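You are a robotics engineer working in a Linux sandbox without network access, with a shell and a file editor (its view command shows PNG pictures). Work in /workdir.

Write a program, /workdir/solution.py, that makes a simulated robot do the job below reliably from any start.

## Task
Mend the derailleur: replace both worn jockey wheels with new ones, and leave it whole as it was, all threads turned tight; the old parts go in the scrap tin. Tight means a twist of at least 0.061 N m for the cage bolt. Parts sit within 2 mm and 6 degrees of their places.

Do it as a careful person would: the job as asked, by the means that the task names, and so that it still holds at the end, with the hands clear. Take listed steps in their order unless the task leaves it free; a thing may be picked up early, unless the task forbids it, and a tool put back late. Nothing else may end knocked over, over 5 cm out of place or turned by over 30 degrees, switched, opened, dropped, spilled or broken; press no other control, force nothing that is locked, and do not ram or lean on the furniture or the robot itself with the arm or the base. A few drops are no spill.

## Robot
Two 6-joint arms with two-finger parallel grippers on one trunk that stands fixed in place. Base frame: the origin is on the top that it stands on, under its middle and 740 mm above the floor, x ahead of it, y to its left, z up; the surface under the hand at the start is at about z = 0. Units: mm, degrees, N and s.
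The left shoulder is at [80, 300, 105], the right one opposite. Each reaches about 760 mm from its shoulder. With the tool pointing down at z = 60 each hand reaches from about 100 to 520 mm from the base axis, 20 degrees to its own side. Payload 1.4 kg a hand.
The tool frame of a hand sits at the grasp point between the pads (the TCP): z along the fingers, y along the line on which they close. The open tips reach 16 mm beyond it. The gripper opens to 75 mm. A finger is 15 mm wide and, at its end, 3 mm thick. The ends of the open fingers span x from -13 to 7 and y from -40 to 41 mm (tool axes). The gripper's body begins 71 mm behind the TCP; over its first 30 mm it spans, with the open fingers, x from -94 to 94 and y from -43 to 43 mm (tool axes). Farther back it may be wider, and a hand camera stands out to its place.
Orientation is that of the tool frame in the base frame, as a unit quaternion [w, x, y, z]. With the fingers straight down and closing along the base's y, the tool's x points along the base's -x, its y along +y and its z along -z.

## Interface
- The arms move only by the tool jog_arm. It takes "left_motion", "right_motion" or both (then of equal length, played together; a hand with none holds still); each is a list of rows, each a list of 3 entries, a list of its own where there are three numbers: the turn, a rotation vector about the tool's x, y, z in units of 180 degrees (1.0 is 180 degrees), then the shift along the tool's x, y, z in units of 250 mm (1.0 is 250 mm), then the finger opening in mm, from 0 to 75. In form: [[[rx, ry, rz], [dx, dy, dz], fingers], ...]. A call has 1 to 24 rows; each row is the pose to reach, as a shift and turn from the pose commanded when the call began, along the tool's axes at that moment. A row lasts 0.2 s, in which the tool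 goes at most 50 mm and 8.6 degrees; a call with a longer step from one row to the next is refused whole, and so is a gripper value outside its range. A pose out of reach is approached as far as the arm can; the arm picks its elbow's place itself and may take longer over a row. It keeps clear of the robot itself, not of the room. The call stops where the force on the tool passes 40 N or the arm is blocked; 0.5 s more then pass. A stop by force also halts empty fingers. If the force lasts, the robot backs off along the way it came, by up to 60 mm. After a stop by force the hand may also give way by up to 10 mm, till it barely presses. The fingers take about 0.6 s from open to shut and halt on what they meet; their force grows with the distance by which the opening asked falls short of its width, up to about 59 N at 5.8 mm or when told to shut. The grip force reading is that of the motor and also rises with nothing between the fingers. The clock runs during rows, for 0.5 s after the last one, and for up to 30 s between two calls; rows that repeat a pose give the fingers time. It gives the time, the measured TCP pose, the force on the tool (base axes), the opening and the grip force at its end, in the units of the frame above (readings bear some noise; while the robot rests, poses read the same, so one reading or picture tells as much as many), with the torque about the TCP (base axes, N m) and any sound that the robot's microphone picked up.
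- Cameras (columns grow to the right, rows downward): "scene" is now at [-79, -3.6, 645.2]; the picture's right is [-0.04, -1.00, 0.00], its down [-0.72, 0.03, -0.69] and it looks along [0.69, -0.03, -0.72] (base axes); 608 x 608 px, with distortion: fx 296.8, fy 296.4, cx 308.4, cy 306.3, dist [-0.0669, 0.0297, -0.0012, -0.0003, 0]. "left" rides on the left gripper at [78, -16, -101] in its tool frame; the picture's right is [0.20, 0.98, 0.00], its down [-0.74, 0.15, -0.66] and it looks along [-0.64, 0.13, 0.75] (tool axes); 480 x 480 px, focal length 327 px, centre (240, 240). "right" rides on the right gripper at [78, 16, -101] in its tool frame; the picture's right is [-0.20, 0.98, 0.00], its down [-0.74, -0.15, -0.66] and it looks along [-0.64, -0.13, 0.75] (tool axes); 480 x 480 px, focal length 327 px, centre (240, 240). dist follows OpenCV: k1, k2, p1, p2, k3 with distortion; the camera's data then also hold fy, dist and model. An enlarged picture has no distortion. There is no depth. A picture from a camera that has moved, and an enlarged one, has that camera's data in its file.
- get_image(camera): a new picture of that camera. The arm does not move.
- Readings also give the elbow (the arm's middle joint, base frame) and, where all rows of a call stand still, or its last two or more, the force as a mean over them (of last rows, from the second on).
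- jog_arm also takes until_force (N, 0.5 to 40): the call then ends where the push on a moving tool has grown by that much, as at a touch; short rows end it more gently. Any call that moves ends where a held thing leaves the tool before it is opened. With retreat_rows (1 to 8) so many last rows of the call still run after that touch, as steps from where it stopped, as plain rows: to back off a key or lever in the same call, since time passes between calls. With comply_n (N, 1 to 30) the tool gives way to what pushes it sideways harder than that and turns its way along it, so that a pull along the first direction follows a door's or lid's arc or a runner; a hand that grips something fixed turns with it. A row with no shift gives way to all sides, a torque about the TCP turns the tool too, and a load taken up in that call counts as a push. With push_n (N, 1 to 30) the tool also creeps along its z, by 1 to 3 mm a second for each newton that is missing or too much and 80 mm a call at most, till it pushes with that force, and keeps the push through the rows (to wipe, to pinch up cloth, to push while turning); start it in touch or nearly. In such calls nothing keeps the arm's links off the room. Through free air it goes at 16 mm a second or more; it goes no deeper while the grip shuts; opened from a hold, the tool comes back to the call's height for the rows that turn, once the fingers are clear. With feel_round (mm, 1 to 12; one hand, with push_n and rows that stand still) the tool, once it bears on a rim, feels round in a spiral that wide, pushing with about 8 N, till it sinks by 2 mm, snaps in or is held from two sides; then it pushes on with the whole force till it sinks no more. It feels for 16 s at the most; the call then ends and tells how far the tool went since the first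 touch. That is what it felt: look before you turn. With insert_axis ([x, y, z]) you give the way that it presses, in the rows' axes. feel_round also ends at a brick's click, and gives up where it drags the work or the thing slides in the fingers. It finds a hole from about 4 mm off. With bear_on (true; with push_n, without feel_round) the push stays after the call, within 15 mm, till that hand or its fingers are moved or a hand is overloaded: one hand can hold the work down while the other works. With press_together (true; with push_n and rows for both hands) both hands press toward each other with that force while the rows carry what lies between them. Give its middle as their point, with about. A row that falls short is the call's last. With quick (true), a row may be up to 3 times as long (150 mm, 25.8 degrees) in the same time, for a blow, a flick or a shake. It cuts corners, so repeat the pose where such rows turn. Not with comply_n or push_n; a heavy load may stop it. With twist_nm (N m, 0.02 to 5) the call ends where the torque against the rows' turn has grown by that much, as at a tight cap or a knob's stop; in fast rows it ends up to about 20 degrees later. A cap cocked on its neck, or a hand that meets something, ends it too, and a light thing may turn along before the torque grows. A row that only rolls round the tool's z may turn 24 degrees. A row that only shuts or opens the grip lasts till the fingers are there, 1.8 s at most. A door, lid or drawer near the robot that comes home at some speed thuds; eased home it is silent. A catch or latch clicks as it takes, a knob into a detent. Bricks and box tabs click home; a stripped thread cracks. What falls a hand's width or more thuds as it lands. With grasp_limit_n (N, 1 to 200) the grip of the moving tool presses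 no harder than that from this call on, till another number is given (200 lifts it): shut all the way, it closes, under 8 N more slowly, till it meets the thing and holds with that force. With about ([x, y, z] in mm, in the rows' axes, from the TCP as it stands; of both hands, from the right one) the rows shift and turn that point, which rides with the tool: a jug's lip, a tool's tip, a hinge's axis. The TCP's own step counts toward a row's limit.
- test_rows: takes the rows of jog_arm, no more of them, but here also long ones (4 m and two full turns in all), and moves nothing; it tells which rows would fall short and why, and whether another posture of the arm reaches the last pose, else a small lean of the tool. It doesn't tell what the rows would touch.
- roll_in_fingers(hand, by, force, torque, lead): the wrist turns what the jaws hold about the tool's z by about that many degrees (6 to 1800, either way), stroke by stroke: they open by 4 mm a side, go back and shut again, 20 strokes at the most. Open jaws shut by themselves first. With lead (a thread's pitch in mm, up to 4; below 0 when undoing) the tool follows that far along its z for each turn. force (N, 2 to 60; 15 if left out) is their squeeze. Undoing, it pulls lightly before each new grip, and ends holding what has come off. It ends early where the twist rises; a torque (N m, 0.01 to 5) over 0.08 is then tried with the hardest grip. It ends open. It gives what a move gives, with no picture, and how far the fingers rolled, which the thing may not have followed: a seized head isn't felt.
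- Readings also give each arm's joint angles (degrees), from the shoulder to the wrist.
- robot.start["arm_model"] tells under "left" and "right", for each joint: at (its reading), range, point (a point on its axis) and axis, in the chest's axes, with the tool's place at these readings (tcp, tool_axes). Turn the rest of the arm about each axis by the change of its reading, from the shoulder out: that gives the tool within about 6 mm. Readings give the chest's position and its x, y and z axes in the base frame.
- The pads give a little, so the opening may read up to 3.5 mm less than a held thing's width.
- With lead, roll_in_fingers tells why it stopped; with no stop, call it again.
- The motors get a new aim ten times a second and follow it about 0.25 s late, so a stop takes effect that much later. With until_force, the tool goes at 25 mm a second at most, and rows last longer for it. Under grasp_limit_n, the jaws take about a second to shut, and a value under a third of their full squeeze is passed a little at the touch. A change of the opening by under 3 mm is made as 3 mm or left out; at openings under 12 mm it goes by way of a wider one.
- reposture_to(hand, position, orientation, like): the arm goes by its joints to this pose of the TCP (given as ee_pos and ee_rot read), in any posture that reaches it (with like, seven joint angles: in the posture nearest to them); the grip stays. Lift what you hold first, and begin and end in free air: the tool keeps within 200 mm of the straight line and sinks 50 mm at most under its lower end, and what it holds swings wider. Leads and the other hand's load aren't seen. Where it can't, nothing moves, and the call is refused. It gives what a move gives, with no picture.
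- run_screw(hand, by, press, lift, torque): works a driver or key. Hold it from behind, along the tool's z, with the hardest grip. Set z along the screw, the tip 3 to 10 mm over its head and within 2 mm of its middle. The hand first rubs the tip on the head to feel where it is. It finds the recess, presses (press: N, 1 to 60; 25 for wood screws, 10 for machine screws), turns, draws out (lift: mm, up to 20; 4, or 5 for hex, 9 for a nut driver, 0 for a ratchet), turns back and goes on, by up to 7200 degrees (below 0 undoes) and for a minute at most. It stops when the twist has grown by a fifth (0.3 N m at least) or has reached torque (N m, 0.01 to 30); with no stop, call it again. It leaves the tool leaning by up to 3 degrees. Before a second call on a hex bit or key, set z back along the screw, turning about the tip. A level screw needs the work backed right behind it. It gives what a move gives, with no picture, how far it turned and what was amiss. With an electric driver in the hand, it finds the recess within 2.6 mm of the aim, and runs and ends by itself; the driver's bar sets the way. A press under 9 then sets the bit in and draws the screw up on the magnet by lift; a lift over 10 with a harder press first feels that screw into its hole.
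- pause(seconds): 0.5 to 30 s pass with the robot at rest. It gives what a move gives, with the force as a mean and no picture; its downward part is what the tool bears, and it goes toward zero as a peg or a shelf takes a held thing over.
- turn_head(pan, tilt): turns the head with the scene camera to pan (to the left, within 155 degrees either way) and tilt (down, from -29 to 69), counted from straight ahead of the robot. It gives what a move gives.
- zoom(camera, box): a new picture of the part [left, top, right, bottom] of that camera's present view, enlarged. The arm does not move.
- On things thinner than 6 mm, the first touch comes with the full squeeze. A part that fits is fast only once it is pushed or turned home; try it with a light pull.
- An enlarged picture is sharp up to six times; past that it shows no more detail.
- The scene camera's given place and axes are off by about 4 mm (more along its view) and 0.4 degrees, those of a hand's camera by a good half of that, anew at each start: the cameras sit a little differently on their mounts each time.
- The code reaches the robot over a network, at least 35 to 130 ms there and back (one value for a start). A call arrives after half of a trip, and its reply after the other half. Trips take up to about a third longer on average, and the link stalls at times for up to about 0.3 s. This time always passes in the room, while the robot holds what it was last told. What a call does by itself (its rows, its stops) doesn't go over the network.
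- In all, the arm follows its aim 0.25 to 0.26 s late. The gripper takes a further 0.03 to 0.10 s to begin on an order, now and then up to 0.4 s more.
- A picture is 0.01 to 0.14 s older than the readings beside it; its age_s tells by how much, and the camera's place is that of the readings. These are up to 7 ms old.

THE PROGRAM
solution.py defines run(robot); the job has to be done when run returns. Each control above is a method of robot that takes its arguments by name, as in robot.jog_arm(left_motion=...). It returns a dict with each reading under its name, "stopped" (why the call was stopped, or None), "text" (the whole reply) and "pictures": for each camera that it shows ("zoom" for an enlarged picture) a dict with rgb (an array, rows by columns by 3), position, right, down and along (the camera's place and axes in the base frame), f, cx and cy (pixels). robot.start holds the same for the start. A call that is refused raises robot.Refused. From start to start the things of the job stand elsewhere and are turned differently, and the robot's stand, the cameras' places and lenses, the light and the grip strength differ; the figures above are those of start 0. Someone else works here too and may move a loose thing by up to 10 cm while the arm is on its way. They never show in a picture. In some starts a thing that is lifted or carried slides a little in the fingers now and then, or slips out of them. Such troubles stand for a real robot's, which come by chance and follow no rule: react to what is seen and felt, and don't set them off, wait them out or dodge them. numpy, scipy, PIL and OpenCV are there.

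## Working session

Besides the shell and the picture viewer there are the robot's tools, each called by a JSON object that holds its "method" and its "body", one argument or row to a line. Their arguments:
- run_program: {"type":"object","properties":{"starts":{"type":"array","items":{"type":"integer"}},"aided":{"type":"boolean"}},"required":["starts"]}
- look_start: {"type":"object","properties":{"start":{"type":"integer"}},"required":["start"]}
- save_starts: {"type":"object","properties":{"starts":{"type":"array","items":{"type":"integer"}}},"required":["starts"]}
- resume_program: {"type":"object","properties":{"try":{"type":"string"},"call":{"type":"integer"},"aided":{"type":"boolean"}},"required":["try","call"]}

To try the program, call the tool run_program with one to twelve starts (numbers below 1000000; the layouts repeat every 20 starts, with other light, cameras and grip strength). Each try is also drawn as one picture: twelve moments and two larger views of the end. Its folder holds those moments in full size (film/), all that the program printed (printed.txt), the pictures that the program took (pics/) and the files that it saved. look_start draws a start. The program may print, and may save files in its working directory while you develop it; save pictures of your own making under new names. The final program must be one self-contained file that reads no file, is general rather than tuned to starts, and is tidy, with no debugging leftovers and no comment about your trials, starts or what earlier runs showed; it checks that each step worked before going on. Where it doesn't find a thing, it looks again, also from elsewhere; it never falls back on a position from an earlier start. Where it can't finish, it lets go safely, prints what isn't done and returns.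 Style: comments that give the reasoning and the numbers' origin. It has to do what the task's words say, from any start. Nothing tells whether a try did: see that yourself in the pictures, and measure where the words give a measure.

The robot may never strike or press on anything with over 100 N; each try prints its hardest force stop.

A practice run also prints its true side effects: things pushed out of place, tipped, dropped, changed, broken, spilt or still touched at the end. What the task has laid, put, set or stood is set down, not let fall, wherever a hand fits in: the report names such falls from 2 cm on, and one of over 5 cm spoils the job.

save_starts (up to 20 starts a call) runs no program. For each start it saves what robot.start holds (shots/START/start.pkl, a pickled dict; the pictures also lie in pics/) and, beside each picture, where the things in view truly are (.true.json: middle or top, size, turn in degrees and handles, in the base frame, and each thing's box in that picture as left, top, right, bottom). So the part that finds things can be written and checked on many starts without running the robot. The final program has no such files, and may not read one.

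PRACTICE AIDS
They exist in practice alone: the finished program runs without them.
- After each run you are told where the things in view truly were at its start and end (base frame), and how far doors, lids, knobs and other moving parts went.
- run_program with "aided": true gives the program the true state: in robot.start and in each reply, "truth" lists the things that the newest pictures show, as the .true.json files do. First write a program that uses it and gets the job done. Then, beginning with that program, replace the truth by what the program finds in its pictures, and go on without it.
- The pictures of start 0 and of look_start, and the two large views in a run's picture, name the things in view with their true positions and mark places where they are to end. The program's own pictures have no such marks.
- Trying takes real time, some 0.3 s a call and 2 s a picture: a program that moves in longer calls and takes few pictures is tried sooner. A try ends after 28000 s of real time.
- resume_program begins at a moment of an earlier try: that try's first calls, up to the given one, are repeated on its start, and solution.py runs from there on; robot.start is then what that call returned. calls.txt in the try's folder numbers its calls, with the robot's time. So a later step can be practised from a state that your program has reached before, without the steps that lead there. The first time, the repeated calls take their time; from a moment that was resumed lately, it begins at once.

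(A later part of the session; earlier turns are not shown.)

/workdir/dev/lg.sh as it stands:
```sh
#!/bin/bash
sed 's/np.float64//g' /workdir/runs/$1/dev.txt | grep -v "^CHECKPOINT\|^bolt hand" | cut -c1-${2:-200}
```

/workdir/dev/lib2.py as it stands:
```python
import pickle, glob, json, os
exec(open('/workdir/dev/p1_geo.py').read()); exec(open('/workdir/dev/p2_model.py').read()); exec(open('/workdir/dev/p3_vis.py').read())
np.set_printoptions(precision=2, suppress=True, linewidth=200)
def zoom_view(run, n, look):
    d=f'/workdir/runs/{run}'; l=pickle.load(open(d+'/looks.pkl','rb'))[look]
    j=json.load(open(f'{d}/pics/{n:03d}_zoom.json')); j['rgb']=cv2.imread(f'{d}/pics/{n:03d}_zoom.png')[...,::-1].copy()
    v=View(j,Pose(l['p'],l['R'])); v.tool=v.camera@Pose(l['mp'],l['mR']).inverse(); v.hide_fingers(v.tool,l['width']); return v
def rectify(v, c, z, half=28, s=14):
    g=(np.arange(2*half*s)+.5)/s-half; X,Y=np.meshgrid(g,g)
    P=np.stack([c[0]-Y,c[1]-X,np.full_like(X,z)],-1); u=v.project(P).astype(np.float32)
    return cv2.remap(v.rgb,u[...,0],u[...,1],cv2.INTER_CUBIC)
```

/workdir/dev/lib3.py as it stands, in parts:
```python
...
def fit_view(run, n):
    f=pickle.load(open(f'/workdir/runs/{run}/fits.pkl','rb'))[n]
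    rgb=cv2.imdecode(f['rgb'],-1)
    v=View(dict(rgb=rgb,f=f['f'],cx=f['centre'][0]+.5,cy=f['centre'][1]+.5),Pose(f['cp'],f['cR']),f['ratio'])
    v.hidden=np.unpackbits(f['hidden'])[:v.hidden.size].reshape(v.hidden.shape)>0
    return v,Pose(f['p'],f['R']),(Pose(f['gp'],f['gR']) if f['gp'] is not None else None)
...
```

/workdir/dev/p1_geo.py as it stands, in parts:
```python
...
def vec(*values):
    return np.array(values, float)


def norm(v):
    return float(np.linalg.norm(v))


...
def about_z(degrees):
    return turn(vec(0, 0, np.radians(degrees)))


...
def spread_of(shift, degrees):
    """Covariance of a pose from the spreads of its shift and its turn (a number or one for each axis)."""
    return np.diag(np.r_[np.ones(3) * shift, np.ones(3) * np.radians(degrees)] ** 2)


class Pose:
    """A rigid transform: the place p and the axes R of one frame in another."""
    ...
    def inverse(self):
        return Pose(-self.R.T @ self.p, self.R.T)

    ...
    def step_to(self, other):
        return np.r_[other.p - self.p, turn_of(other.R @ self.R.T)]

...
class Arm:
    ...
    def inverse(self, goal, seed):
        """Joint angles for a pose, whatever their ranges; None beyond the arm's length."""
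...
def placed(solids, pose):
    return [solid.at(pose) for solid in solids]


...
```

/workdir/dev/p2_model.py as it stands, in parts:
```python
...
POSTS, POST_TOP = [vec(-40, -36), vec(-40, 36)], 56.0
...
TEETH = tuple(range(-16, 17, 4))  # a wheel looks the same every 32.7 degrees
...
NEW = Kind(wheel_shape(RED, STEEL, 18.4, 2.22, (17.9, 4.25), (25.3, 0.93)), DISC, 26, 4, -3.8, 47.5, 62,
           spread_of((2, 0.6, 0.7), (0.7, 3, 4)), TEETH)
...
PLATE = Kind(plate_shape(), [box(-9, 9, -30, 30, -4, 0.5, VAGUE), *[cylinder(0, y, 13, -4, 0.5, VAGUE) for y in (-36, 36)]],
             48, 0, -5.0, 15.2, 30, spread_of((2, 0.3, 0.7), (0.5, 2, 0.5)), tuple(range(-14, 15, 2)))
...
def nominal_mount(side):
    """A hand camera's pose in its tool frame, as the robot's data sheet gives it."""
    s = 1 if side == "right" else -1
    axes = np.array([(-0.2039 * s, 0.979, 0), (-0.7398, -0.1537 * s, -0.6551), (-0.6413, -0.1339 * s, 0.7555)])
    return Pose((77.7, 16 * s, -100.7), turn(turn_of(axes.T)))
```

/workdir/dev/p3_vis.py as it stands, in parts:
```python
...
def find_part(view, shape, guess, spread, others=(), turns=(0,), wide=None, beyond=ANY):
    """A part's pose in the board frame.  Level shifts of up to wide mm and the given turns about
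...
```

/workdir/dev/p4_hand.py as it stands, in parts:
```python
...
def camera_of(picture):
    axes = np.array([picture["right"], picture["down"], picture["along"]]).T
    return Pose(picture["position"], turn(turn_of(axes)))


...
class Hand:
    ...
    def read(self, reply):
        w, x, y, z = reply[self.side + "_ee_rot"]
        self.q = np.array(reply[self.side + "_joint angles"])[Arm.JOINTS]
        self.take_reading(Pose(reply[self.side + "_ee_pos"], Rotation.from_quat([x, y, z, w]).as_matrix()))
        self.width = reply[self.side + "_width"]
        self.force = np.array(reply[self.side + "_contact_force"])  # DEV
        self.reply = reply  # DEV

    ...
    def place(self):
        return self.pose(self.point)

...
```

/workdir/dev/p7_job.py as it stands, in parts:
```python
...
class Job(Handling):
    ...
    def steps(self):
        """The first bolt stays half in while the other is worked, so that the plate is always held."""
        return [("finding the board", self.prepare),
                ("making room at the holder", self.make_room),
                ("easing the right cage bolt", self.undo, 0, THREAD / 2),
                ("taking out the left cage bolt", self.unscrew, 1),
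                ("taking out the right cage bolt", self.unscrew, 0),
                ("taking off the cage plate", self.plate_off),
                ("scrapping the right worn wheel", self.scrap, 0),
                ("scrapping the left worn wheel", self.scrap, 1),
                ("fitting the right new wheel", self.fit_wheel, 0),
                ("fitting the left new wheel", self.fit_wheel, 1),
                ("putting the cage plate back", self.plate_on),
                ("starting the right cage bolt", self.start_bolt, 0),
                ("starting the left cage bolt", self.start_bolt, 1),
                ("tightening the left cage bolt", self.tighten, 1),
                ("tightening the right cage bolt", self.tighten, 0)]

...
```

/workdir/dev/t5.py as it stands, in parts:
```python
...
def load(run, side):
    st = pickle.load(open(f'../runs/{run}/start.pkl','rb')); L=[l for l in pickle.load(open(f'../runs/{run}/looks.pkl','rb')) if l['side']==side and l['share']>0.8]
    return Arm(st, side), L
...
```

```bash
cd /workdir; dev/lg.sh 034_start42 250 | grep -v " bore "
```

```text
choose right new wheel [2.56 1.17] left [-39.78 -35.8   50.  ] ((-39.56535110765401), (-136.31128209544175))
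  fit 0 post 0 86 0.98 [-40.6 -34.9  56. ] yaw -0.0 tilt 0.0 moved [-0.82  0.9   0.  ] [-0.  0. -0.]
  tin [  47.5 -217.5    9. ] 2.0 0.00 [0. 0. 0.]
  fit 1 right new wheel 247 0.9 [-69.84 144.54  24.45] yaw -8.1 tilt 0.2 moved [ 0.16 -0.46 -0.55] [ 0.12 -0.14 -8.12]
  fit 2 right new wheel 203 0.88 [-69.42 144.97  24.24] yaw -7.8 tilt 0.3 moved [ 0.42  0.43 -0.22] [-0.01 -0.09  0.36]
holds right new wheel [-0.73  0.02 12.54] l t 635.6 tip [-69.97 145.39  21.77] yaw -39.7 tilt 0.7 w 46.2 grip 32.8 F [-0.4 -0.4 -0.3] T [-0.01, -0.06, -0.04]  
  fit 3 held right new wheel 205 0.88 [-40.89 -33.53  66.75] yaw -104.3 tilt 0.1 moved [-0.12 -0.16 -0.21] [ 0.04 -0.12  0.12]
  fit 4 before 205 0.86 [-39.39 -34.15  61.84] yaw -104.3 tilt 0.6 moved [-0.02 -0.03 -0.04] [-0.06 -0.08  0.09]
hop (0, 0) from [ 1.06 -1.28  1.34] to [ 0.23  0.28 -1.68] F [-0.6  1.5  1.2]
  fit 6 landed 196 0.84 [-40.2  -32.12  59.03] yaw -104.1 tilt 1.6 moved [0.03 0.04 0.1 ] [-1.41  0.92  0.28]
   deeper [ 0.53  0.08 -1.88] F [-1.6  1.3  2.1]
  fit 8 deeper 205 0.85 [-39.83 -32.38  58.84] yaw -104.1 tilt 1.7 moved [ 0.01 -0.    0.04] [-1.53  0.99  0.3 ]
  fit 10 held right new wheel 205 0.86 [-39.88 -31.78  66.42] yaw -104.0 tilt 1.9 moved [0.02 0.01 0.08] [-1.51  1.09  0.28]
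  fit 11 before 203 0.84 [-36.45 -33.28  63.56] yaw -103.7 tilt 0.3 moved [0.01 0.03 0.06] [ 0.01 -0.2   0.13]
hop (3.5, 0) from [ 3.94 -0.46  2.9 ] to [ 3.2   0.39 -1.8 ] F [-0.9  1.2  1.5]
  fit 13 landed 197 0.85 [-37.05 -32.29  58.9 ] yaw -103.6 tilt 0.9 moved [-0.    0.06  0.07] [-0.43  0.22  0.25]
   deeper [ 3.49  0.54 -1.94] F [-1.3  1.9  2.8]
  fit 15 deeper 208 0.86 [-36.63 -32.32  58.62] yaw -103.5 tilt 1.0 moved [-0.    0.03  0.03] [-0.62  0.32  0.26]
  fit 17 held right new wheel 198 0.86 [-39.08 -33.04  63.08] yaw -103.5 tilt 0.7 moved [0.03 0.07 0.08] [-0.62  0.4   0.22]
  fit 18 before 212 0.87 [-40.64 -28.01  61.77] yaw -103.7 tilt 0.3 moved [ 0.   -0.03 -0.02] [-0.09 -0.05  0.05]
hop (0, 3.5) from [0.72 4.2  0.97] to [-0.2  4.2 -1.7] F [-1.3  1.2  2.1]
  fit 20 landed 207 0.83 [-40.31 -28.53  58.76] yaw -103.6 tilt 0.8 moved [-0.01 -0.02  0.  ] [-0.87  0.51  0.21]
   deeper [ 0.1   4.37 -1.77] F [-1.9  3.6  1.5]
  fit 22 deeper 206 0.84 [-40.1  -28.16  58.92] yaw -103.5 tilt 0.8 moved [-0.   -0.01  0.02] [-0.97  0.47  0.28]
  fit 24 held right new wheel 189 0.76 [-40.01 -32.01  64.4 ] yaw -103.3 tilt 3.1 moved [0.03 0.02 0.14] [-2.6   2.01  0.45]
  fit 25 before 186 0.76 [-43.49 -33.19  62.22] yaw -103.1 tilt 0.7 moved [-0.    0.01 -0.03] [-0.46 -0.    0.16]
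hop (-3.5, 0) from [-2.61 -0.47  2.03] to [-3.75  0.02 -1.72] F [ 1.4 -1.9  2.8]
  fit 27 landed 188 0.78 [-43.9  -32.6   58.76] yaw -103.1 tilt 0.3 moved [ 0.    0.01 -0.02] [-0.51 -0.08  0.18]
   deeper [-3.67  0.43 -1.82] F [-3.1  4.5  0.9]
  fit 29 deeper 191 0.78 [-44.23 -32.52  58.61] yaw -103.1 tilt 0.3 moved [-0.   -0.01 -0.03] [-0.53 -0.07  0.22]
  fit 31 held right new wheel 190 0.77 [-40.83 -32.62  67.73] yaw -103.2 tilt 0.4 moved [-0.   -0.02 -0.05] [-0.38  0.03  0.21]
  fit 32 before 173 0.76 [-39.79 -35.82  64.68] yaw -102.8 tilt 0.1 moved [0.03 0.05 0.08] [ 0.01 -0.29  0.13]
hop (0, -3.5) from [ 0.16 -2.96  3.66] to [-0.06 -2.98 -2.23] F [0.2 1.2 0.8]
  fit 34 landed 183 0.74 [-40.18 -35.77  58.47] yaw -102.7 tilt 0.9 moved [0.02 0.08 0.18] [-0.61  0.23  0.32]
   deeper [-0.48 -2.23 -9.36] F [-1.6  2.7 -0.8]
  fit 36 deeper 202 0.8 [-40.68 -34.79  51.37] yaw -102.6 tilt 1.9 moved [-0.02  0.03  0.07] [-0.81  0.51  0.34]
  fit 38 held right new wheel 181 0.75 [-40.19 -32.88  62.64] yaw -102.7 tilt 1.2 moved [-0.04 -0.01 -0.05] [-0.76  0.63  0.29]
  fit 39 before 190 0.75 [-40.57 -32.64  60.58] yaw -102.3 tilt 0.6 moved [0.02 0.02 0.15] [-0.06 -0.09  0.16]
hop (0, 0) from [-0.13  0.16 -0.15] to [-0.44  0.57 -1.83] F [-2.   2.2  0.7]
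  fit 41 landed 172 0.74 [-40.74 -31.96  58.68] yaw -102.3 tilt 0.3 moved [0.02 0.02 0.17] [-0.   -0.32  0.26]
   deeper [-0.36  0.52 -1.98] F [-2.3  2.7  1. ]
  fit 43 deeper 181 0.76 [-40.8  -32.03  58.7 ] yaw -102.3 tilt 0.3 moved [0.03 0.03 0.24] [ 0.1  -0.35  0.27]
  fit 45 held right new wheel 185 0.76 [-40.95 -32.43  68.44] yaw -102.4 tilt 0.3 moved [-0.01 -0.02  0.11] [-0.01 -0.17  0.29]
  fit 46 before 182 0.77 [-41.29 -33.93  62.15] yaw -102.3 tilt 0.5 moved [0.   0.01 0.14] [ 0.57 -0.57  0.23]
hop (-1, -1) from [-1.04 -1.58  1.72] to [-0.81  0.23 -1.98] F [-1.9  3.7 -0.1]
  fit 48 landed 188 0.78 [-41.33 -32.44  58.71] yaw -102.2 tilt 0.6 moved [0.01 0.02 0.22] [ 0.18 -0.33  0.27]
   deeper [-1.56 -0.49 -2.28] F [-4.   7.4  0.8]
  fit 50 deeper 176 0.77 [-41.41 -32.62  58.85] yaw -102.3 tilt 0.9 moved [0.01 0.01 0.14] [ 0.1  -0.27  0.27]
  fit 52 held right new wheel 187 0.78 [-39.9  -32.04  67.1 ] yaw -102.4 tilt 0.2 moved [0.01 0.01 0.19] [ 0.02 -0.28  0.34]
  fit 53 before 176 0.76 [-39.43 -33.99  62.98] yaw -102.3 tilt 0.2 moved [0.02 0.03 0.01] [ 0.14 -0.04  0.05]
hop (1, -1) from [ 0.86 -1.03  2.48] to [ 1.16 -0.73 -1.64] F [-1.7  2.1  1.3]
  fit 55 landed 192 0.78 [-39.54 -33.41  58.7 ] yaw -102.2 tilt 0.4 moved [0.01 0.03 0.03] [-0.13  0.13  0.09]
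   deeper [ 0.85 -0.79 -1.77] F [-1.5  3.3  1.9]
  fit 57 deeper 181 0.77 [-39.59 -33.49  58.8 ] yaw -102.3 tilt 0.4 moved [0.02 0.05 0.05] [-0.14  0.07  0.12]
  fit 59 held right new wheel 177 0.75 [-39.73 -32.85  67.02] yaw -102.2 tilt 0.3 moved [ 0.    0.01 -0.06] [-0.15  0.2   0.07]
  fit 60 before 179 0.75 [-41.74 -31.45  59.78] yaw -102.1 tilt 0.9 moved [0.   0.01 0.07] [-0.   -0.1   0.09]
hop (-1, 1) from [-1.31  1.49 -0.93] to [-1.19  0.69 -2.01] F [-0.8  0.5  2.1]
  fit 62 landed 177 0.74 [-41.53 -32.29  58.61] yaw -102.1 tilt 0.7 moved [-0.    0.03  0.1 ] [-0.02 -0.16  0.16]
   deeper [-1.2   0.82 -2.13] F [-2.1  2.9  1.6]
  fit 64 deeper 181 0.76 [-41.58 -32.19  58.47] yaw -102.1 tilt 0.6 moved [0.01 0.03 0.12] [-0.03 -0.23  0.19]
  fit 66 held right new wheel 176 0.76 [-39.96 -32.85  66.16] yaw -101.9 tilt 0.3 moved [-0.03 -0.03 -0.06] [-0.06  0.04  0.12]
  fit 67 before 177 0.76 [-39.55 -32.36  61.38] yaw -102.0 tilt 0.2 moved [ 0.01 -0.    0.02] [-0.06 -0.1   0.05]
hop (1, 1) from [0.93 0.47 0.76] to [ 0.73  1.33 -1.94] F [-2.8  3.6 -0.1]
  fit 69 landed 176 0.76 [-39.52 -31.38  58.68] yaw -102.0 tilt 0.6 moved [0.03 0.04 0.12] [-0.02 -0.11  0.07]
   deeper [ 1.04  1.23 -2.13] F [-1.2  0.5  2.7]
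  fit 71 deeper 175 0.75 [-39.28 -31.52  58.47] yaw -102.0 tilt 0.6 moved [0.01 0.01 0.05] [-0.01 -0.04  0.06]
  fit 73 held right new wheel 178 0.75 [-40.37 -32.5   65.33] yaw -102.0 tilt 0.3 moved [-0.   -0.01  0.01] [-0.05  0.13  0.06]
  fit 74 before 176 0.75 [-40.89 -32.02  61.99] yaw -101.7 tilt 0.4 moved [0.04 0.06 0.18] [ 0.07 -0.33  0.18]
hop (0, 0) from [-0.58  0.72  1.63] to [ 0.24 -0.34 -1.77] F [-0.7 -0.1  1.8]
  fit 76 landed 176 0.75 [-39.9  -33.04  58.61] yaw -101.7 tilt 0.4 moved [0.03 0.03 0.11] [-0.01 -0.21  0.15]
   deeper [ 0.43 -0.26 -1.94] F [ 0.  -0.7  4.2]
  fit 78 deeper 181 0.75 [-40.25 -33.12  58.44] yaw -101.8 tilt 0.4 moved [0.02 0.02 0.1 ] [-0.03 -0.1   0.12]
  fit 80 held right new wheel 181 0.76 [-40.09 -32.37  67.11] yaw -101.8 tilt 0.2 moved [0.02 0.03 0.13] [ 0.09 -0.17  0.15]
  fit 81 before 182 0.76 [-42.26 -32.98  60.51] yaw -101.8 tilt 0.9 moved [ 0.   -0.01 -0.01] [-0.11 -0.05  0.04]
hop (-2, 0) from [-1.89 -0.2   0.09] to [-1.77 -0.03 -2.13] F [-1.   0.2  1.8]
  fit 83 landed 181 0.74 [-42.17 -32.63  58.41] yaw -101.9 tilt 0.9 moved [-0.   -0.02  0.  ] [-0.14 -0.03  0.05]
   deeper [-2.11 -0.25 -2.22] F [-2.6  4.4  0.2]
  fit 85 deeper 177 0.74 [-42.54 -33.03  58.  ] yaw -101.9 tilt 0.8 moved [-0.   -0.01  0.01] [-0.02 -0.05  0.04]
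  fit 87 held right new wheel 169 0.74 [-40.86 -34.54  65.69] yaw -101.8 tilt 0.3 moved [-0.02 -0.02 -0.05] [ 0.01 -0.09  0.12]
  fit 88 before 176 0.75 [-40.34 -34.81  63.3 ] yaw -101.7 tilt 0.5 moved [0.01 0.02 0.05] [-0.08 -0.03  0.05]
hop (0, -2) from [-0.02 -2.24  2.98] to [ 0.19 -2.08 -2.09] F [-2.3  3.1  0.2]
  fit 90 landed 178 0.75 [-40.11 -34.92  58.3 ] yaw -101.6 tilt 0.4 moved [-0.03 -0.03 -0.05] [-0.13  0.03  0.1 ]
   deeper [ 0.7  -2.77 -2.89] F [-0.5  0.8  2. ]
  fit 92 deeper 182 0.76 [-39.86 -35.58  57.93] yaw -101.6 tilt 0.4 moved [0.01 0.03 0.12] [0.06 0.07 0.12]
  fit 94 held right new wheel 180 0.77 [-39.28 -31.33  64.58] yaw -101.6 tilt 0.3 moved [0.02 0.03 0.15] [-0.   -0.    0.12]
  fit 95 before 173 0.74 [-40.16 -32.16  60.57] yaw -101.5 tilt 0.7 moved [ 0.   -0.   -0.01] [0.04 0.04 0.04]
hop (0, 0) from [0.26 0.41 0.21] to [ 0.05  0.39 -1.74] F [-1.5  2.7  1.1]
  fit 97 landed 174 0.74 [-40.2  -32.71  58.42] yaw -101.5 tilt 0.8 moved [-0.02 -0.04 -0.1 ] [-0.05  0.06  0.07]
   deeper [ 0.15  0.23 -1.87] F [-1.3  1.7  2.8]
  fit 99 deeper 173 0.74 [-40.48 -32.66  58.42] yaw -101.6 tilt 0.8 moved [-0.04 -0.05 -0.13] [-0.09  0.06  0.1 ]
  fit 101 held right new wheel 177 0.76 [-40.86 -32.23  66.67] yaw -101.4 tilt 0.4 moved [-0.01 -0.04 -0.13] [-0.18  0.1   0.08]
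feel [1.8 0. ] [ 1.7   0.59 -1.38]
felt [ 0.   -1.48 -3.48] l t 887.9 tip [-39.71 -35.38  53.98] yaw -135.8 tilt 10.5 w 45.9 grip 31.0 F [ 2.4 -0.9 12.2] T [-0.09, 0.1, -0.08]  the left tool went since the first touch: [0.6, -0.3, -0.2]
  fit 102 felt 163 0.68 [-40.67 -34.06  57.78] yaw -100.8 tilt 1.5 moved [-0.01  0.07  0.63] [-2.35  1.83  0.46]
  fit 104 held right new wheel 153 0.63 [-38.28 -33.16  57.39] yaw -100.4 tilt 4.0 moved [-0.08 -0.05  0.13] [-2.73  2.37  0.42]
feel [0.56 1.71] [ -0.38  -3.24 -11.54]
felt [ -0.67  -4.59 -13.57] l t 928.5 tip [-40.29 -38.44  43.77] yaw -136.0 tilt 10.4 w 45.9 grip 30.6 F [ 2.  -1.8 13.2] T [0.02, 0.18, -0.04]  the left tool went since the first touch: [0.1, -0.4, -0.3]
  fit 105 felt 182 0.76 [-41.39 -37.34  47.42] yaw -100.7 tilt 1.1 moved [0.02 0.   0.49] [0.   0.09 0.32]
  fit 107 held right new wheel 185 0.76 [-40.28 -37.44  48.49] yaw -100.2 tilt 1.6 moved [0.05 0.02 0.56] [0.02 0.13 0.36]
feel [-1.46  1.06] [ -6.65 -17.13  -3.06]
felt [ -5.53 -15.57 -11.63] l t 968.4 tip [-44.99 -49.81  45.11] yaw -138.1 tilt 9.4 w 45.9 grip 30.6 F [ 0.  -4.2  9.7] T [0.14, -0.01, 0.03]  the left tool went since the first touch: [-0.9, 1.0, -6.0]
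  fit 108 felt 41 0.19 [-45.94 -48.09  49.15] yaw -102.7 tilt 9.1 moved [0.05 0.07 0.49] [ 8.5  -5.7   0.95]
  look 38 left t 973.4 fit 91 0.94 tip [-51.56 -29.83  51.75] surprise [-2.9  -2.08  0.4 ] yaw -136.3 tilt 10.5 chi 28
  fit 110 held right new wheel 44 0.19 [-52.1  -31.23  54.64] yaw -103.0 tilt 5.6 moved [ 0.21 -0.25 -0.35] [ 4.14 -4.27 -2.27]
feel [-1.46 -1.06] [-0.41 -3.12 -2.01]
felt [-0.32 -4.55 -3.14] l t 1006.8 tip [-39.9  -38.43  53.65] yaw -136.9 tilt 10.9 w 45.9 grip 29.5 F [-0.7 -4.9 12.2] T [-0.06, 0.04, -0.09]  the left tool went since the first touch: [-0.2, -0.7, -0.3]
  fit 111 felt 45 0.21 [-40.39 -37.16  58.31] yaw -101.8 tilt 8.7 moved [0.22 0.38 1.12] [ 8.33 -2.71  0.13]
  fit 113 held right new wheel 44 0.19 [-41.15 -37.92  57.95] yaw -102.2 tilt 5.4 moved [-0.57 -1.03  0.33] [ 4.45 -4.8  -1.27]
feel [ 0.56 -1.71] [-0.05 -3.51 -2.31]
felt [ 1.89 -4.95 -7.16] l t 1042.9 tip [-37.82 -38.88  49.59] yaw -136.9 tilt 8.8 w 45.9 grip 30.9 F [-7.   0.5  8.8] T [-0.09, -0.09, -0.01]  the left tool went since the first touch: [0.7, -0.3, -4.3]
  fit 114 felt 47 0.21 [-38.75 -37.22  54.29] yaw -101.2 tilt 5.0 moved [0.04 0.42 0.97] [ 6.67 -0.2   0.17]
  fit 116 held right new wheel 40 0.17 [-42.73 -40.75  54.07] yaw -100.1 tilt 1.8 moved [-2.87 -3.73 -0.3 ] [ 2.57 -2.71  0.56]
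```

```bash
cd /workdir; cat > dev/t41.py <<'E'
exec(open('/workdir/dev/lib3.py').read())
for s in sorted(os.listdir('/workdir/shots'),key=int):
    st=pickle.load(open(f'/workdir/shots/{s}/start.pkl','rb')); out=[]
    for side in ('left','right'):
        w,x,y,z=st[side+'_ee_rot']; ee=Pose(st[side+'_ee_pos'],Rotation.from_quat([x,y,z,w]).as_matrix())
        m=ee.inverse()@camera_of(st['pictures'][side]); d=nominal_mount(side).step_to(m)
        out+= [d[:3],np.degrees(d[3:]),st['pictures'][side]['f']]
    print(s,*out)
E
python3 dev/t41.py; sed -n 325,345p runs/033_start42/calls.txt | cut -c1-200; ls runs/034_start42/pics | head
```

```text
0 [-0.74 -0.32 -0.43] [-0.05  0.01  0.01] 327.4 [ 0.04 -0.09 -0.02] [-0.    0.   -0.09] 327.4
1 [-0.16 -2.21  0.04] [-0.08 -0.17  0.01] 327.4 [ 1.   -0.44  0.11] [ 0.07 -0.2  -0.06] 327.4
2 [ 1.13 -2.11 -0.26] [-0.1  -0.13  0.06] 327.4 [ 1.05 -0.79  0.11] [-0.07 -0.06 -0.04] 327.4
3 [ 1.73  1.39 -0.36] [ 0.12 -0.14  0.07] 327.4 [0.42 1.07 0.23] [ 0.2  -0.14  0.03] 327.4
4 [-1.35 -0.96 -0.36] [-0.07 -0.06  0.06] 327.4 [-0.02 -0.29 -0.23] [ 0.    0.01 -0.03] 327.4
5 [-0.56 -1.91 -0.34] [-0.1  -0.21  0.06] 327.4 [ 0.67 -0.59 -0.15] [ 0.09 -0.27  0.05] 327.4
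6 [ 0.75 -1.25 -0.09] [-0.05 -0.1   0.04] 327.4 [0.96 0.21 0.16] [ 0.01 -0.17 -0.09] 327.4
7 [-0.57 -0.11 -0.1 ] [ 0.05 -0.1   0.16] 327.4 [-0.23 -0.34  0.22] [ 0.02 -0.07  0.07] 327.4
8 [0.72 1.4  0.2 ] [ 0.05 -0.15  0.01] 327.4 [0.43 1.07 0.08] [ 0.04 -0.23 -0.06] 327.4
9 [-0.18  0.89 -0.04] [ 0.04 -0.14 -0.07] 327.4 [-0.22  0.64  0.26] [ 0.01 -0.15 -0.13] 327.4
10 [-0.15 -1.96  0.02] [-0.11 -0.09  0.04] 327.4 [ 0.56 -0.71 -0.21] [ 0.01 -0.16 -0.1 ] 327.4
11 [2.86 0.75 0.24] [ 0.04 -0.09  0.21] 327.4 [ 0.86  0.82 -0.16] [ 0.06 -0.11 -0.01] 327.4
12 [1.77 0.45 0.02] [-0.12 -0.23  0.12] 327.4 [ 0.86  0.85 -0.1 ] [-0.03 -0.22 -0.  ] 327.4
13 [-0.26  0.99 -0.08] [ 0.03 -0.04  0.05] 327.4 [-0.11  0.46 -0.07] [ 0.08 -0.08 -0.13] 327.4
14 [-0.68 -0.81 -0.25] [-0.03 -0.19  0.03] 327.4 [ 0.03 -0.13 -0.04] [ 0.07 -0.17 -0.01] 327.4
15 [ 2.12 -1.21 -0.36] [-0.02 -0.12  0.03] 327.4 [ 1.12 -0.19  0.09] [-0.04 -0.09 -0.08] 327.4
16 [-0.87  0.79 -0.44] [-0.04 -0.16 -0.  ] 327.4 [-0.13  0.56  0.43] [ 0.06 -0.15 -0.13] 327.4
17 [ 0.83  1.23 -0.  ] [-0.05 -0.14  0.03] 327.4 [0.12 1.2  0.01] [ 0.03 -0.07 -0.04] 327.4
18 [ 1.61  0.99 -0.15] [-0.12 -0.17 -0.04] 327.4 [0.65 0.85 0.17] [ 0.01 -0.19 -0.15] 327.4
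19 [1.15 0.45 0.07] [-0.13 -0.09  0.05] 327.4 [0.33 0.66 0.14] [-0.1  -0.05 -0.02] 327.4
325 596.5 s get_image
326 596.6 s zoom
327 597.0 s get_image
328 601.3 s jog_arm
329 606.0 s jog_arm
330 611.4 s jog_arm
331 615.2 s jog_arm
332 617.0 s jog_arm
333 617.1 s get_image
334 617.3 s zoom
335 621.2 s jog_arm
336 625.6 s jog_arm
337 627.8 s jog_arm
338 627.9 s get_image
339 628.2 s zoom
340 630.8 s jog_arm
341 632.8 s jog_arm
342 632.9 s get_image
343 634.4 s jog_arm
344 635.8 s jog_arm
345 637.9 s jog_arm
372_right.json
372_right.png
379_left.json
379_left.png
380_zoom.json
380_zoom.png
384_left.json
384_left.png
385_zoom.json
385_zoom.png
```

```bash
cd /workdir; for s in 47 54 52 53 58 49; do dev/lg.sh 033_start$s | awk '/^STEP 11/,/^STEP 13/' | grep "hop \|home " | sed 's/cage bolt//' | cut -c1-70; echo; done | paste - - | column -t -s$'\t' | head -50; dev/lg.sh 033_start47 250 | grep -B6 -A3 "TROUBLE" | cut -c1-250; cat runs/034_start42/pics/379_left.json; grep -n nominal_mount dev/*.py | grep -v "^dev/[etb]"
```

```text
stroke 0 1249 l t 335.9 tip [-39.66 -35.47  62.68] yaw 23.7 tilt 0.4 w 6.8 grip 51.1 F [ 1.3 -3.5  0.8] T [0.09, 0.03, -0.04]  
stroke 0 1414 l t 343.4 tip [-40.16 -35.65  62.35] yaw 24.0 tilt 0.9 w 7.0 grip 50.8 F [ 2.7 -2.8  0.3] T [-0.02, 0.0, -0.05]  
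stroke 0 1579 l t 351.0 tip [-40.39 -35.4   62.38] yaw 24.0 tilt 0.6 w 6.8 grip 51.5 F [ 1.8 -2.6  0.3] T [0.14, 0.03, -0.04]  
stroke 0 1744 l t 358.7 tip [-40.29 -35.63  63.24] yaw 23.8 tilt 1.0 w 6.7 grip 51.3 F [ 1.1 -2.7 -0.5] T [-0.03, 0.0, -0.06]  
  fit 15 hole 0 17 0.71 [-38.25  -0.66  58.  ] yaw 0.0 tilt 0.0 moved [ 1.75 -0.66  0.  ] [-0.  0.  0.]
stroke 0 1909 l t 373.4 tip [-39.44 -35.47  64.57] yaw 23.7 tilt 0.6 w 6.7 grip 50.9 F [ 0.3 -2.8  0.2] T [0.0, -0.04, -0.1]  
TROUBLE the fingers do not get down beside the right cage bolt [194, 399.1]
holds right cage bolt [-0.87  0.   25.69] l t 416.5 tip [-38.22 -35.16  65.31] yaw -141.0 tilt 0.9 w 7.0 grip 42.3 F [-2.6  1.4  0.1] T [-0.03, -0.01, 0.02]  
last stroke 0 2073 l t 420.2 tip [-39.53 -36.23  65.61] yaw 39.1 tilt 0.5 w 7.0 grip 41.7 F [ 0.2 -3.1  0.5] T [-0.04, 0.0, -0.06]  
  fit 16 hole 0 35 0.9 [-38.99  -1.39  58.  ] yaw 0.0 tilt 0.0 moved [ 1.01 -1.39 -0.  ] [0. 0. 0.]
--
stroke 0 1546 r t 1136.0 tip [-38.12 -36.51  62.69] yaw -11.7 tilt 0.2 w 6.7 grip 50.9 F [1.1 1.2 1.4] T [0.06, -0.05, 0.09]  
  fit 56 hole 0 13 0.68 [-38.71  -0.58  58.  ] yaw -0.2 tilt 0.0 moved [0.34 0.43 0.  ] [-0.  0.  0.]
stroke 0 1391 r t 1144.8 tip [-37.42 -36.76  61.78] yaw -11.7 tilt 0.1 w 6.8 grip 50.5 F [1.7 3.2 1.1] T [-0.01, 0.01, 0.06]  
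stroke 0 1237 r t 1152.0 tip [-38.92 -36.56  61.68] yaw -11.7 tilt 0.3 w 7.0 grip 50.9 F [2.2 3.5 2.2] T [-0.1, 0.03, 0.06]  
STEP 12 starting the left cage bolt [691, 1155.2]
  tin [  45.  -212.5    9. ] 2.0 0.10 [-2.5  2.5  0. ]
TROUBLE the fingers do not get down beside the left cage bolt [706, 1185.8]
  tin [  45.  -212.5    9. ] 2.0 0.10 [-2.5  2.5  0. ]
holds left cage bolt [ 2.63  0.   25.37] l t 1204.0 tip [ -94.14 -103.46   29.38] yaw -63.3 tilt 0.3 w 6.1 grip 46.5 F [ 0.3 -1.6  0.5] T [0.04, 0.04, -0.01]  
  fit 57 held left cage bolt 27 1.0 [ -93.69 -102.69   32.95] yaw -0.1 tilt 0.5 moved [-0.32  0.2  -0.09] [ 0. -0.  0.]
--
stroke 0 228 l t 1510.8 tip [-39.65 -36.02  60.14] yaw -131.4 tilt 0.5 w 6.8 grip 50.7 F [ 3.3 -2.9 -0.2] T [0.0, 0.03, 0.06]  
stroke 0 57 l t 1518.3 tip [-41.82 -33.18  60.92] yaw -45.4 tilt 0.9 w 6.1 grip 51.1 F [-2.8  3.4  0.5] T [-0.01, 0.03, -0.08] stopped in row 8 (left hand): the torque grew by the amount asked; the commanded pose is now the measured one stopped in ro
tight at -26.86614297826432
  fit 71 hole 0 42 0.79 [-40.37  -0.35  58.  ] yaw -0.2 tilt 0.0 moved [-1.32  0.66  0.  ] [ 0. -0. -0.]
stroke 0 0 l t 1533.9 tip [-42.13 -35.56  59.77] yaw 6.8 tilt 0.2 w 6.1 grip 51.7 F [ 3.4 -3.7  3.5] T [0.03, -0.05, -0.15] stopped in row 6 (left hand): the torque grew by the amount asked; the commanded pose is now the measured one stopped in row 6
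  fit 72 hole 0 50 0.91 [-40.11  -0.94  58.  ] yaw -0.2 tilt 0.0 moved [-1.07  0.07  0.  ] [-0. -0. -0.]
TROUBLE the left hand was stopped in a stroke (stopped in row 3 (left hand): the held thing left the tool; the commanded pose is now the measured one) [897, 1554.1]
  fit 73 hole 0 49 0.89 [-39.05  -1.22  58.  ] yaw -0.2 tilt 0.0 moved [-0.01 -0.2   0.  ] [-0. -0.  0.]
stroke 0 -32 l t 1569.5 tip [-40.77 -35.71  59.24] yaw 38.8 tilt 0.9 w 7.0 grip 50.9 F [-2.1  1.6 -0.4] T [-0.02, -0.05, 0.0] stopped in row 2 (left hand): the torque grew by the amount asked; the commanded pose is now the measured one stopped in row
tight at -32.822638901205465
{"position": [353.2, 36.8, 189.4], "right": [0.8218, -0.5663, -0.0631], "down": [-0.3977, -0.6495, 0.648], "along": [-0.408, -0.5074, -0.7589], "f": 327.4, "cx": 240.0, "cy": 240.0, "age_s": 0.117}dev/lib3.py:29:            c=(Arm(st,l['side']).forward(l['q'])[0]@nominal_mount(l['side'])).p
dev/mock.py:47:    find_mount=lambda pic,side,w: Fit(nominal_mount(side),100,100)
dev/p2_model.py:130:def nominal_mount(side):
dev/p3_vis.py:273:    guess, points, ways, outward = nominal_mount(side), [], [], []
dev/p4_hand.py:41:        self.mount = nominal_mount(side)
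dev/p4_hand.py:147:        self.take_reading(camera_of(picture) @ nominal_mount(self.side).inverse())bash: column: command not found
```

```bash
cd /workdir; for s in 47 54 52 53 58 49; do dev/lg.sh 033_start$s | awk '/^STEP 11/,/^STEP 13/' | grep "hop \|home " | sed 's/cage bolt//' | cut -c1-70; echo; done; cat dev/mock.py
```

```text
   hop right  (3.5, 0) [ 3.89  0.31 -2.55] F 0 t 1076
   hop right  [0. 0.] [ 0.21  0.29 -2.74] F 3 t 1085
  home right  [-0.17 -0.24  0.44]
   hop left  (3.5, 0) [ 4.48 -0.39 -0.26] F 3 t 1224
   hop left  [0. 0.] [-0.23 -0.49 -0.1 ] F 2 t 1235
   hop left  [0. 0.] [ 0.77 -0.49 -0.19] F 1 t 1242
   hop left  [0. 0.] [ 0.47 -0.2  -0.1 ] F 4 t 1245
   hop left  (3.5, 0) [ 3.44  0.05 -0.16] F 2 t 1256
   hop left  [0.7 0. ] [ 0.91  0.49 -0.17] F 2 t 1266
   hop left  [0.22 0.67] [ 0.98  1.07 -0.36] F 1 t 1269
   hop left  [-0.57  0.41] [-1.97  1.96 -3.43] F -1 t 1277
  home left  [-0.22  0.33  0.22]

   hop right  (3.5, 0) [ 2.22 -0.2   0.44] F 2 t 1178
   hop right  [0. 0.] [-0.39  0.42 -3.56] F 1 t 1188
  home right  [-0.12  0.03 -0.18]
   hop left  (3.5, 0) [4.15 0.03 2.2 ] F 3 t 1283
   hop left  [0. 0.] [-0.25  0.99 -3.53] F 1 t 1298
  home left  [ 0.44  0.05 -0.73]

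   hop right  (3.5, 0) [ 3.25 -0.05 -1.15] F 3 t 934
   hop right  [0. 0.] [-0.36  0.5  -0.25] F 2 t 942
   hop right  [0. 0.] [ 0.28  0.03 -0.38] F 3 t 947
   hop right  [0. 0.] [ 0.22 -0.64 -0.23] F 2 t 950
   hop right  (3.5, 0) [ 3.44  0.28 -0.45] F 2 t 962
   hop right  [0.7 0. ] [ 1.13 -0.39 -3.12] F 0 t 970
  home right  [ 0.34 -0.05  0.61]
   hop left  (3.5, 0) [ 3.89  0.52 -0.16] F 4 t 1060
   hop left  [0. 0.] [ 0.59  0.3  -2.74] F 1 t 1068
  home left  [ 0.26 -0.35  0.81]

   hop right  (3.5, 0) [ 2.96 -0.57  0.16] F 2 t 785
   hop right  [0. 0.] [ 0.06 -0.05 -2.5 ] F 0 t 796
  home right  [0.52 0.37 0.92]
   hop left  (3.5, 0) [3.93 0.38 0.01] F 3 t 887
   hop left  [0. 0.] [ 0.29  0.12 -3.08] F 2 t 896
  home left  [0.16 0.02 0.42]

   hop right  (3.5, 0) [ 2.99 -0.2  -0.27] F 3 t 850
   hop right  [0. 0.] [ 0.31  0.65 -3.22] F 2 t 860
  home right  [-0.18  0.32  0.28]
   hop left  (3.5, 0) [ 3.55 -0.09  0.73] F 1 t 963
   hop left  [0. 0.] [ 0.62  0.2  -3.47] F -0 t 975
  home left  [ 0.3  -0.17  0.28]

   hop right  (3.5, 0) [3.84 0.26 0.06] F 2 t 894
   hop right  [0. 0.] [ 0.63  0.16 -0.31] F 3 t 907
   hop right  [0. 0.] [ 0.15  0.66 -3.43] F 1 t 915
  home right  [ 0.26 -0.53 -0.01]
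   hop left  (3.5, 0) [2.96 1.27 0.07] F 0 t 1029
   hop left  [0. 0.] [-0.68  0.1  -0.43] F 2 t 1040
   hop left  [0. 0.] [ 0.56  0.05 -0.46] F 2 t 1044
   hop left  [0. 0.] [ 0.78  0.29 -0.51] F 1 t 1052
   hop left  (3.5, 0) [ 4.5   0.2  -0.37] F 2 t 1064
   hop left  [0.7 0. ] [ 1.66  0.41 -0.5 ] F 2 t 1078
   hop left  [0.22 0.67] [ 1.14  0.37 -0.76] F 4 t 1083
   hop left  [-0.57  0.41] [-1.48  2.22 -3.87] F 0 t 1087
  home left  [-0.66 -0.09 -0.15]

"""Dry run of the whole logic on ideal kinematics, with the vision stubbed out; checks clearances."""
import sys, os, pickle, json, time, tempfile
os.chdir(tempfile.mkdtemp())
src=''.join(open('/workdir/dev/'+f).read() for f in 'p1_geo.py p2_model.py p3_vis.py p4_hand.py p5_bench.py p6_job.py p7_job.py devhooks.py'.split())
exec(compile(src,'sol','exec'))
LOG=[]
def say(*a): LOG.append(' '.join(str(x) for x in a))
def nothing(*a,**k): pass
note_look=note_fit=check=checkpoint=snapshot=note_send=nothing
class Refused(Exception): pass
class Mock:
    Refused=Refused
    def __init__(s,n):
        s.start=pickle.load(open(f'/workdir/shots/{n}/start.pkl','rb')); s.r={k:v for k,v in s.start.items()}; s.r['stopped']=None; s.r['text']=''
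        T=json.load(open(f'/workdir/shots/{n}/pics/000_scene.true.json'))['things']
        s.board=Pose([*next(t for t in T if 'board' in t['name'])['centre'][:2],0])
        t=next(t for t in T if 'tin' in t['name'] and 'centre' in t and 'goal' not in t['name']); s.tin=level(s.board.inverse()(t['centre']),9,t['yaw']+90); s.worst={}
    def jog_arm(s,**k):
        side='left' if 'left_motion' in k else 'right'; h=next(h for h in s.job.hands if h.side==side); rows=k[side+'_motion']; assert len(rows)<=24
        last=Pose(); q=h.q; lim=3 if k.get('quick') else 1
        for rot,sh,w in rows:
            p=Pose(np.array(sh)*250,turn(np.array(rot)*np.pi)); st=last.step_to(p); last=p
            assert norm(st[:3])<=50*lim and np.degrees(norm(st[3:]))<=8.6*lim, st
            c=h.command@p; q=h.joints_at(c,q); s.r['time']+=.2
            if h.arm.margins(q).min()<0: say('  !! joint range',q)
            t=h.pose_at(q,h.state); out=t(hand_outline(max(w,h.width) if w else h.width)[::3])
            for name,sol in (('tall',DRIVER+BEHIND),('tin',placed(TIN_WALLS,s.tin)),('fix',FIXTURES[1:]+DERAILLEUR)):
                d=room_between(out,sol)
                if d<s.worst.get(name,(99,))[0]: s.worst[name]=(round(d,1),s.step)
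        s.r['time']+=.5
        if w==0 and not s.step.startswith('make'):
            tip=t(vec(0,0,15)); part=h.load or min(s.job.bench.parts,key=lambda p:norm(p.pose.p+up(p.kind.tips)-tip)); w=part.kind.width
        x,y,z,ww=Rotation.from_matrix(c.R).as_quat(); qq=np.insert(q,2,0)
        s.r.update({side+'_ee_pos':c.p,side+'_ee_rot':[ww,x,y,z],side+'_joint angles':qq,side+'_width':w})
        s.r['stopped']='torque' if 'twist_nm' in k and s.job.out[s.idx]<=0 else None
        return dict(s.r)
def go(n):
    global find_mount, find_part
    m=Mock(n); job=m.job=Job(m); B=job.bench; m.step=''; m.idx=0; del LOG[:]
    Hand.TRAIL=np.zeros(6)
    for h in job.hands: h.trail=Hand.TRAIL
    class V:
        def __init__(s,h): s.camera=h.pose@h.mount
        def colours(s,g): return np.ones((2,3,3))
    def look(h): h.seen_at=h.q.copy(); return V(h)
    Hand.look=look; Hand.zoom=lambda h,*a,**k:V(h)
    find_mount=lambda pic,side,w: Fit(nominal_mount(side),100,100)
    find_part=lambda v,shape,guess,*a,**k: Fit(guess,100,100)
    def survey(b): b.board=m.board; return 1
    def see_tin(b,v,guess=None):
        if m.step.startswith('make_room') and not guess: m.tin=m.tin.shifted(x=15)
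        return m.tin,1.0
    Bench.survey=survey; Bench.see_tin=see_tin
    att=job.attempt
    def attempt(step,*a):
        m.step=step.__name__+str(a); m.idx=a[0] if a else 0
        if step.__name__=='plate_off' and hasattr(m,'moved'): m.tin=m.moved
        return att(step,*a)
    job.attempt=attempt
    if 'HOOK' in globals(): HOOK(m,job)
    t=time.time(); job.do()
    print('== layout',n,'board',m.board.p,'tin',m.tin.p,m.tin.yaw,'robot time %.0f cpu %.0f'%(m.r['time'],time.time()-t),m.worst)
    for l in LOG:
        if l.startswith(('choose','TROUBLE','  !!')) and len(sys.argv)<4 or l.startswith(('TROUBLE','  !!')) or l.startswith('bolt hand') and len(sys.argv)<3: print('  ',l[:200])
if __name__=='__main__':
    for n in sys.argv[1:]: go(int(n))
```

```bash
cd /workdir; cat > dev/t42.py <<'E'
exec(open('/workdir/dev/lib3.py').read())
import re
def level(place, z, yaw=0.0): return Pose((place[0], place[1], z), about_z(yaw))
for run in sorted(glob.glob('/workdir/runs/03[23]_start*')):
    L=open(run+'/dev.txt').read().split('\n')
    for i,l in enumerate(L):
        if l.startswith('plate heights'):
            ns=[int(x.split()[1]) for x in L[i-8:i] if re.match(r'\s+fit \d+ hole',x)][-4:]
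            offs=[];sl=[];sh=[]
            for k,n in enumerate(ns):
                v,pose,guess=fit_view(os.path.basename(run),n); hole=pose(vec(0,72*(k%2)-36,0))
                f=find_part(v,NEW.shape,level(POSTS[k%2],50),spread_of((2,2,.01),(.01,.01,4)),placed(PLATE.hull,pose),TEETH,4)
                offs.append((hole-f.pose.p)[:2]); s=v.camera.p-hole; sl.append(s[:2]/s[2]); sh.append((f.agreeing,round(f.share,2)))
            offs=np.array(offs).reshape(2,2,2); sl=np.array(sl).reshape(2,2,2); ap=sl[0]-sl[1]
            h=((offs[1]-offs[0])*ap).sum(1)/(ap**2).sum(1)
            print(run[-11:],l[14:30],'new',h,'offs',offs.ravel(),'max %.2f'%np.linalg.norm(offs,axis=2).max(),'mean',np.linalg.norm(offs.mean(0),axis=1),sh)
E
python3 dev/t42.py
```

```text
032_start20 [-0.07  0.16] [- new [0.23 0.09] offs [-0.46 -0.43  0.09 -0.59 -0.67 -0.24  0.01 -0.51] max 0.71 mean [0.66 0.55] [(83, 0.9), (85, 0.89), (78, 0.81), (95, 0.9)]
032_start21 [-0.34 -0.4 ] [- new [0.38 0.25] offs [-0.22 -0.45  0.19 -0.45 -0.44 -0.05  0.1  -0.13] max 0.51 mean [0.42 0.33] [(81, 0.94), (85, 0.82), (66, 0.66), (81, 0.9)]
032_start26 [-0.24  0.02] [- new [0.33 0.31] offs [-0.33 -0.64  0.06 -0.69 -0.48 -0.23 -0.17 -0.39] max 0.72 mean [0.59 0.55] [(68, 0.89), (94, 0.86), (96, 0.86), (67, 0.91)]
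032_start32 [0.15 0.25] [-39 new [0.4  0.35] offs [ 0.48  0.2   0.19 -0.37  0.32  0.65 -0.04 -0.03] max 0.72 mean [0.58 0.21] [(87, 0.92), (75, 0.78), (83, 0.84), (109, 0.9)]
032_start33 [-0.02 -0.04] [- new [0.41 0.05] offs [-0.44 -0.44  0.17 -0.51 -0.68  0.03 -0.22 -0.76] max 0.80 mean [0.6  0.64] [(77, 0.91), (77, 0.88), (91, 0.88), (65, 0.64)]
032_start38 [-0.47 -0.48] [- new [0.25 0.01] offs [ 0.18 -0.61 -0.54 -0.29  0.13 -0.24 -0.51 -0.24] max 0.64 mean [0.45 0.59] [(61, 0.87), (67, 0.83), (75, 0.84), (69, 0.92)]
033_start47 [-0.52 -0.59] [- new [0.35 0.06] offs [-0.26 -0.79  0.06 -0.26 -0.54 -0.48  0.05 -0.17] max 0.83 mean [0.75 0.22] [(65, 0.87), (80, 0.84), (80, 0.85), (69, 0.87)]
033_start49 [-0.96 -0.42] [- new [0.2 0.4] offs [ 0.1  -0.68 -0.09 -0.72  0.2  -0.59 -0.07 -0.44] max 0.73 mean [0.65 0.58] [(86, 0.93), (79, 0.81), (86, 0.92), (86, 0.91)]
033_start52 [0.37 0.31] [-41 new [0.18 0.29] offs [ 0.03  0.23  0.36  0.   -0.26  0.33  0.07  0.25] max 0.42 mean [0.31 0.25] [(97, 0.91), (92, 0.81), (61, 0.6), (97, 0.92)]
033_start53 [-0.96 -0.57] [- new [0.28 0.34] offs [-0.18 -0.19  0.05 -0.68 -0.31  0.14 -0.17 -0.34] max 0.69 mean [0.24 0.51] [(75, 0.9), (71, 0.87), (81, 0.86), (89, 0.89)]
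033_start54 [1.11 1.21] [-38 new [1.82 1.87] offs [ 0.15 -3.71 -2.08 -2.93 -1.23 -1.99 -3.57 -1.24] max 3.78 mean [2.9  3.51] [(64, 0.94), (72, 0.88), (91, 0.9), (79, 0.88)]
033_start54 [1.25 1.29] [-38 new [1.84 1.85] offs [ 0.24 -4.19 -2.22 -3.44 -1.18 -2.47 -3.75 -1.81] max 4.20 mean [3.36 3.97] [(60, 0.91), (76, 0.89), (87, 0.9), (70, 0.91)]
033_start54 [-0.57  0.83] [- new [0.58 1.81] offs [ 0.22 -0.27 -2.59 -0.77 -0.52  0.01 -3.82  1.1 ] max 3.97 mean [0.2  3.21] [(77, 0.93), (84, 0.88), (80, 0.83), (59, 0.88)]
033_start58 [-0.78 -0.58] [- new [-0.02  0.2 ] offs [-0.03 -0.39 -0.19 -0.65  0.11 -0.27 -0.24 -0.35] max 0.68 mean [0.33 0.55] [(69, 0.92), (78, 0.81), (62, 0.64), (77, 0.91)]
```

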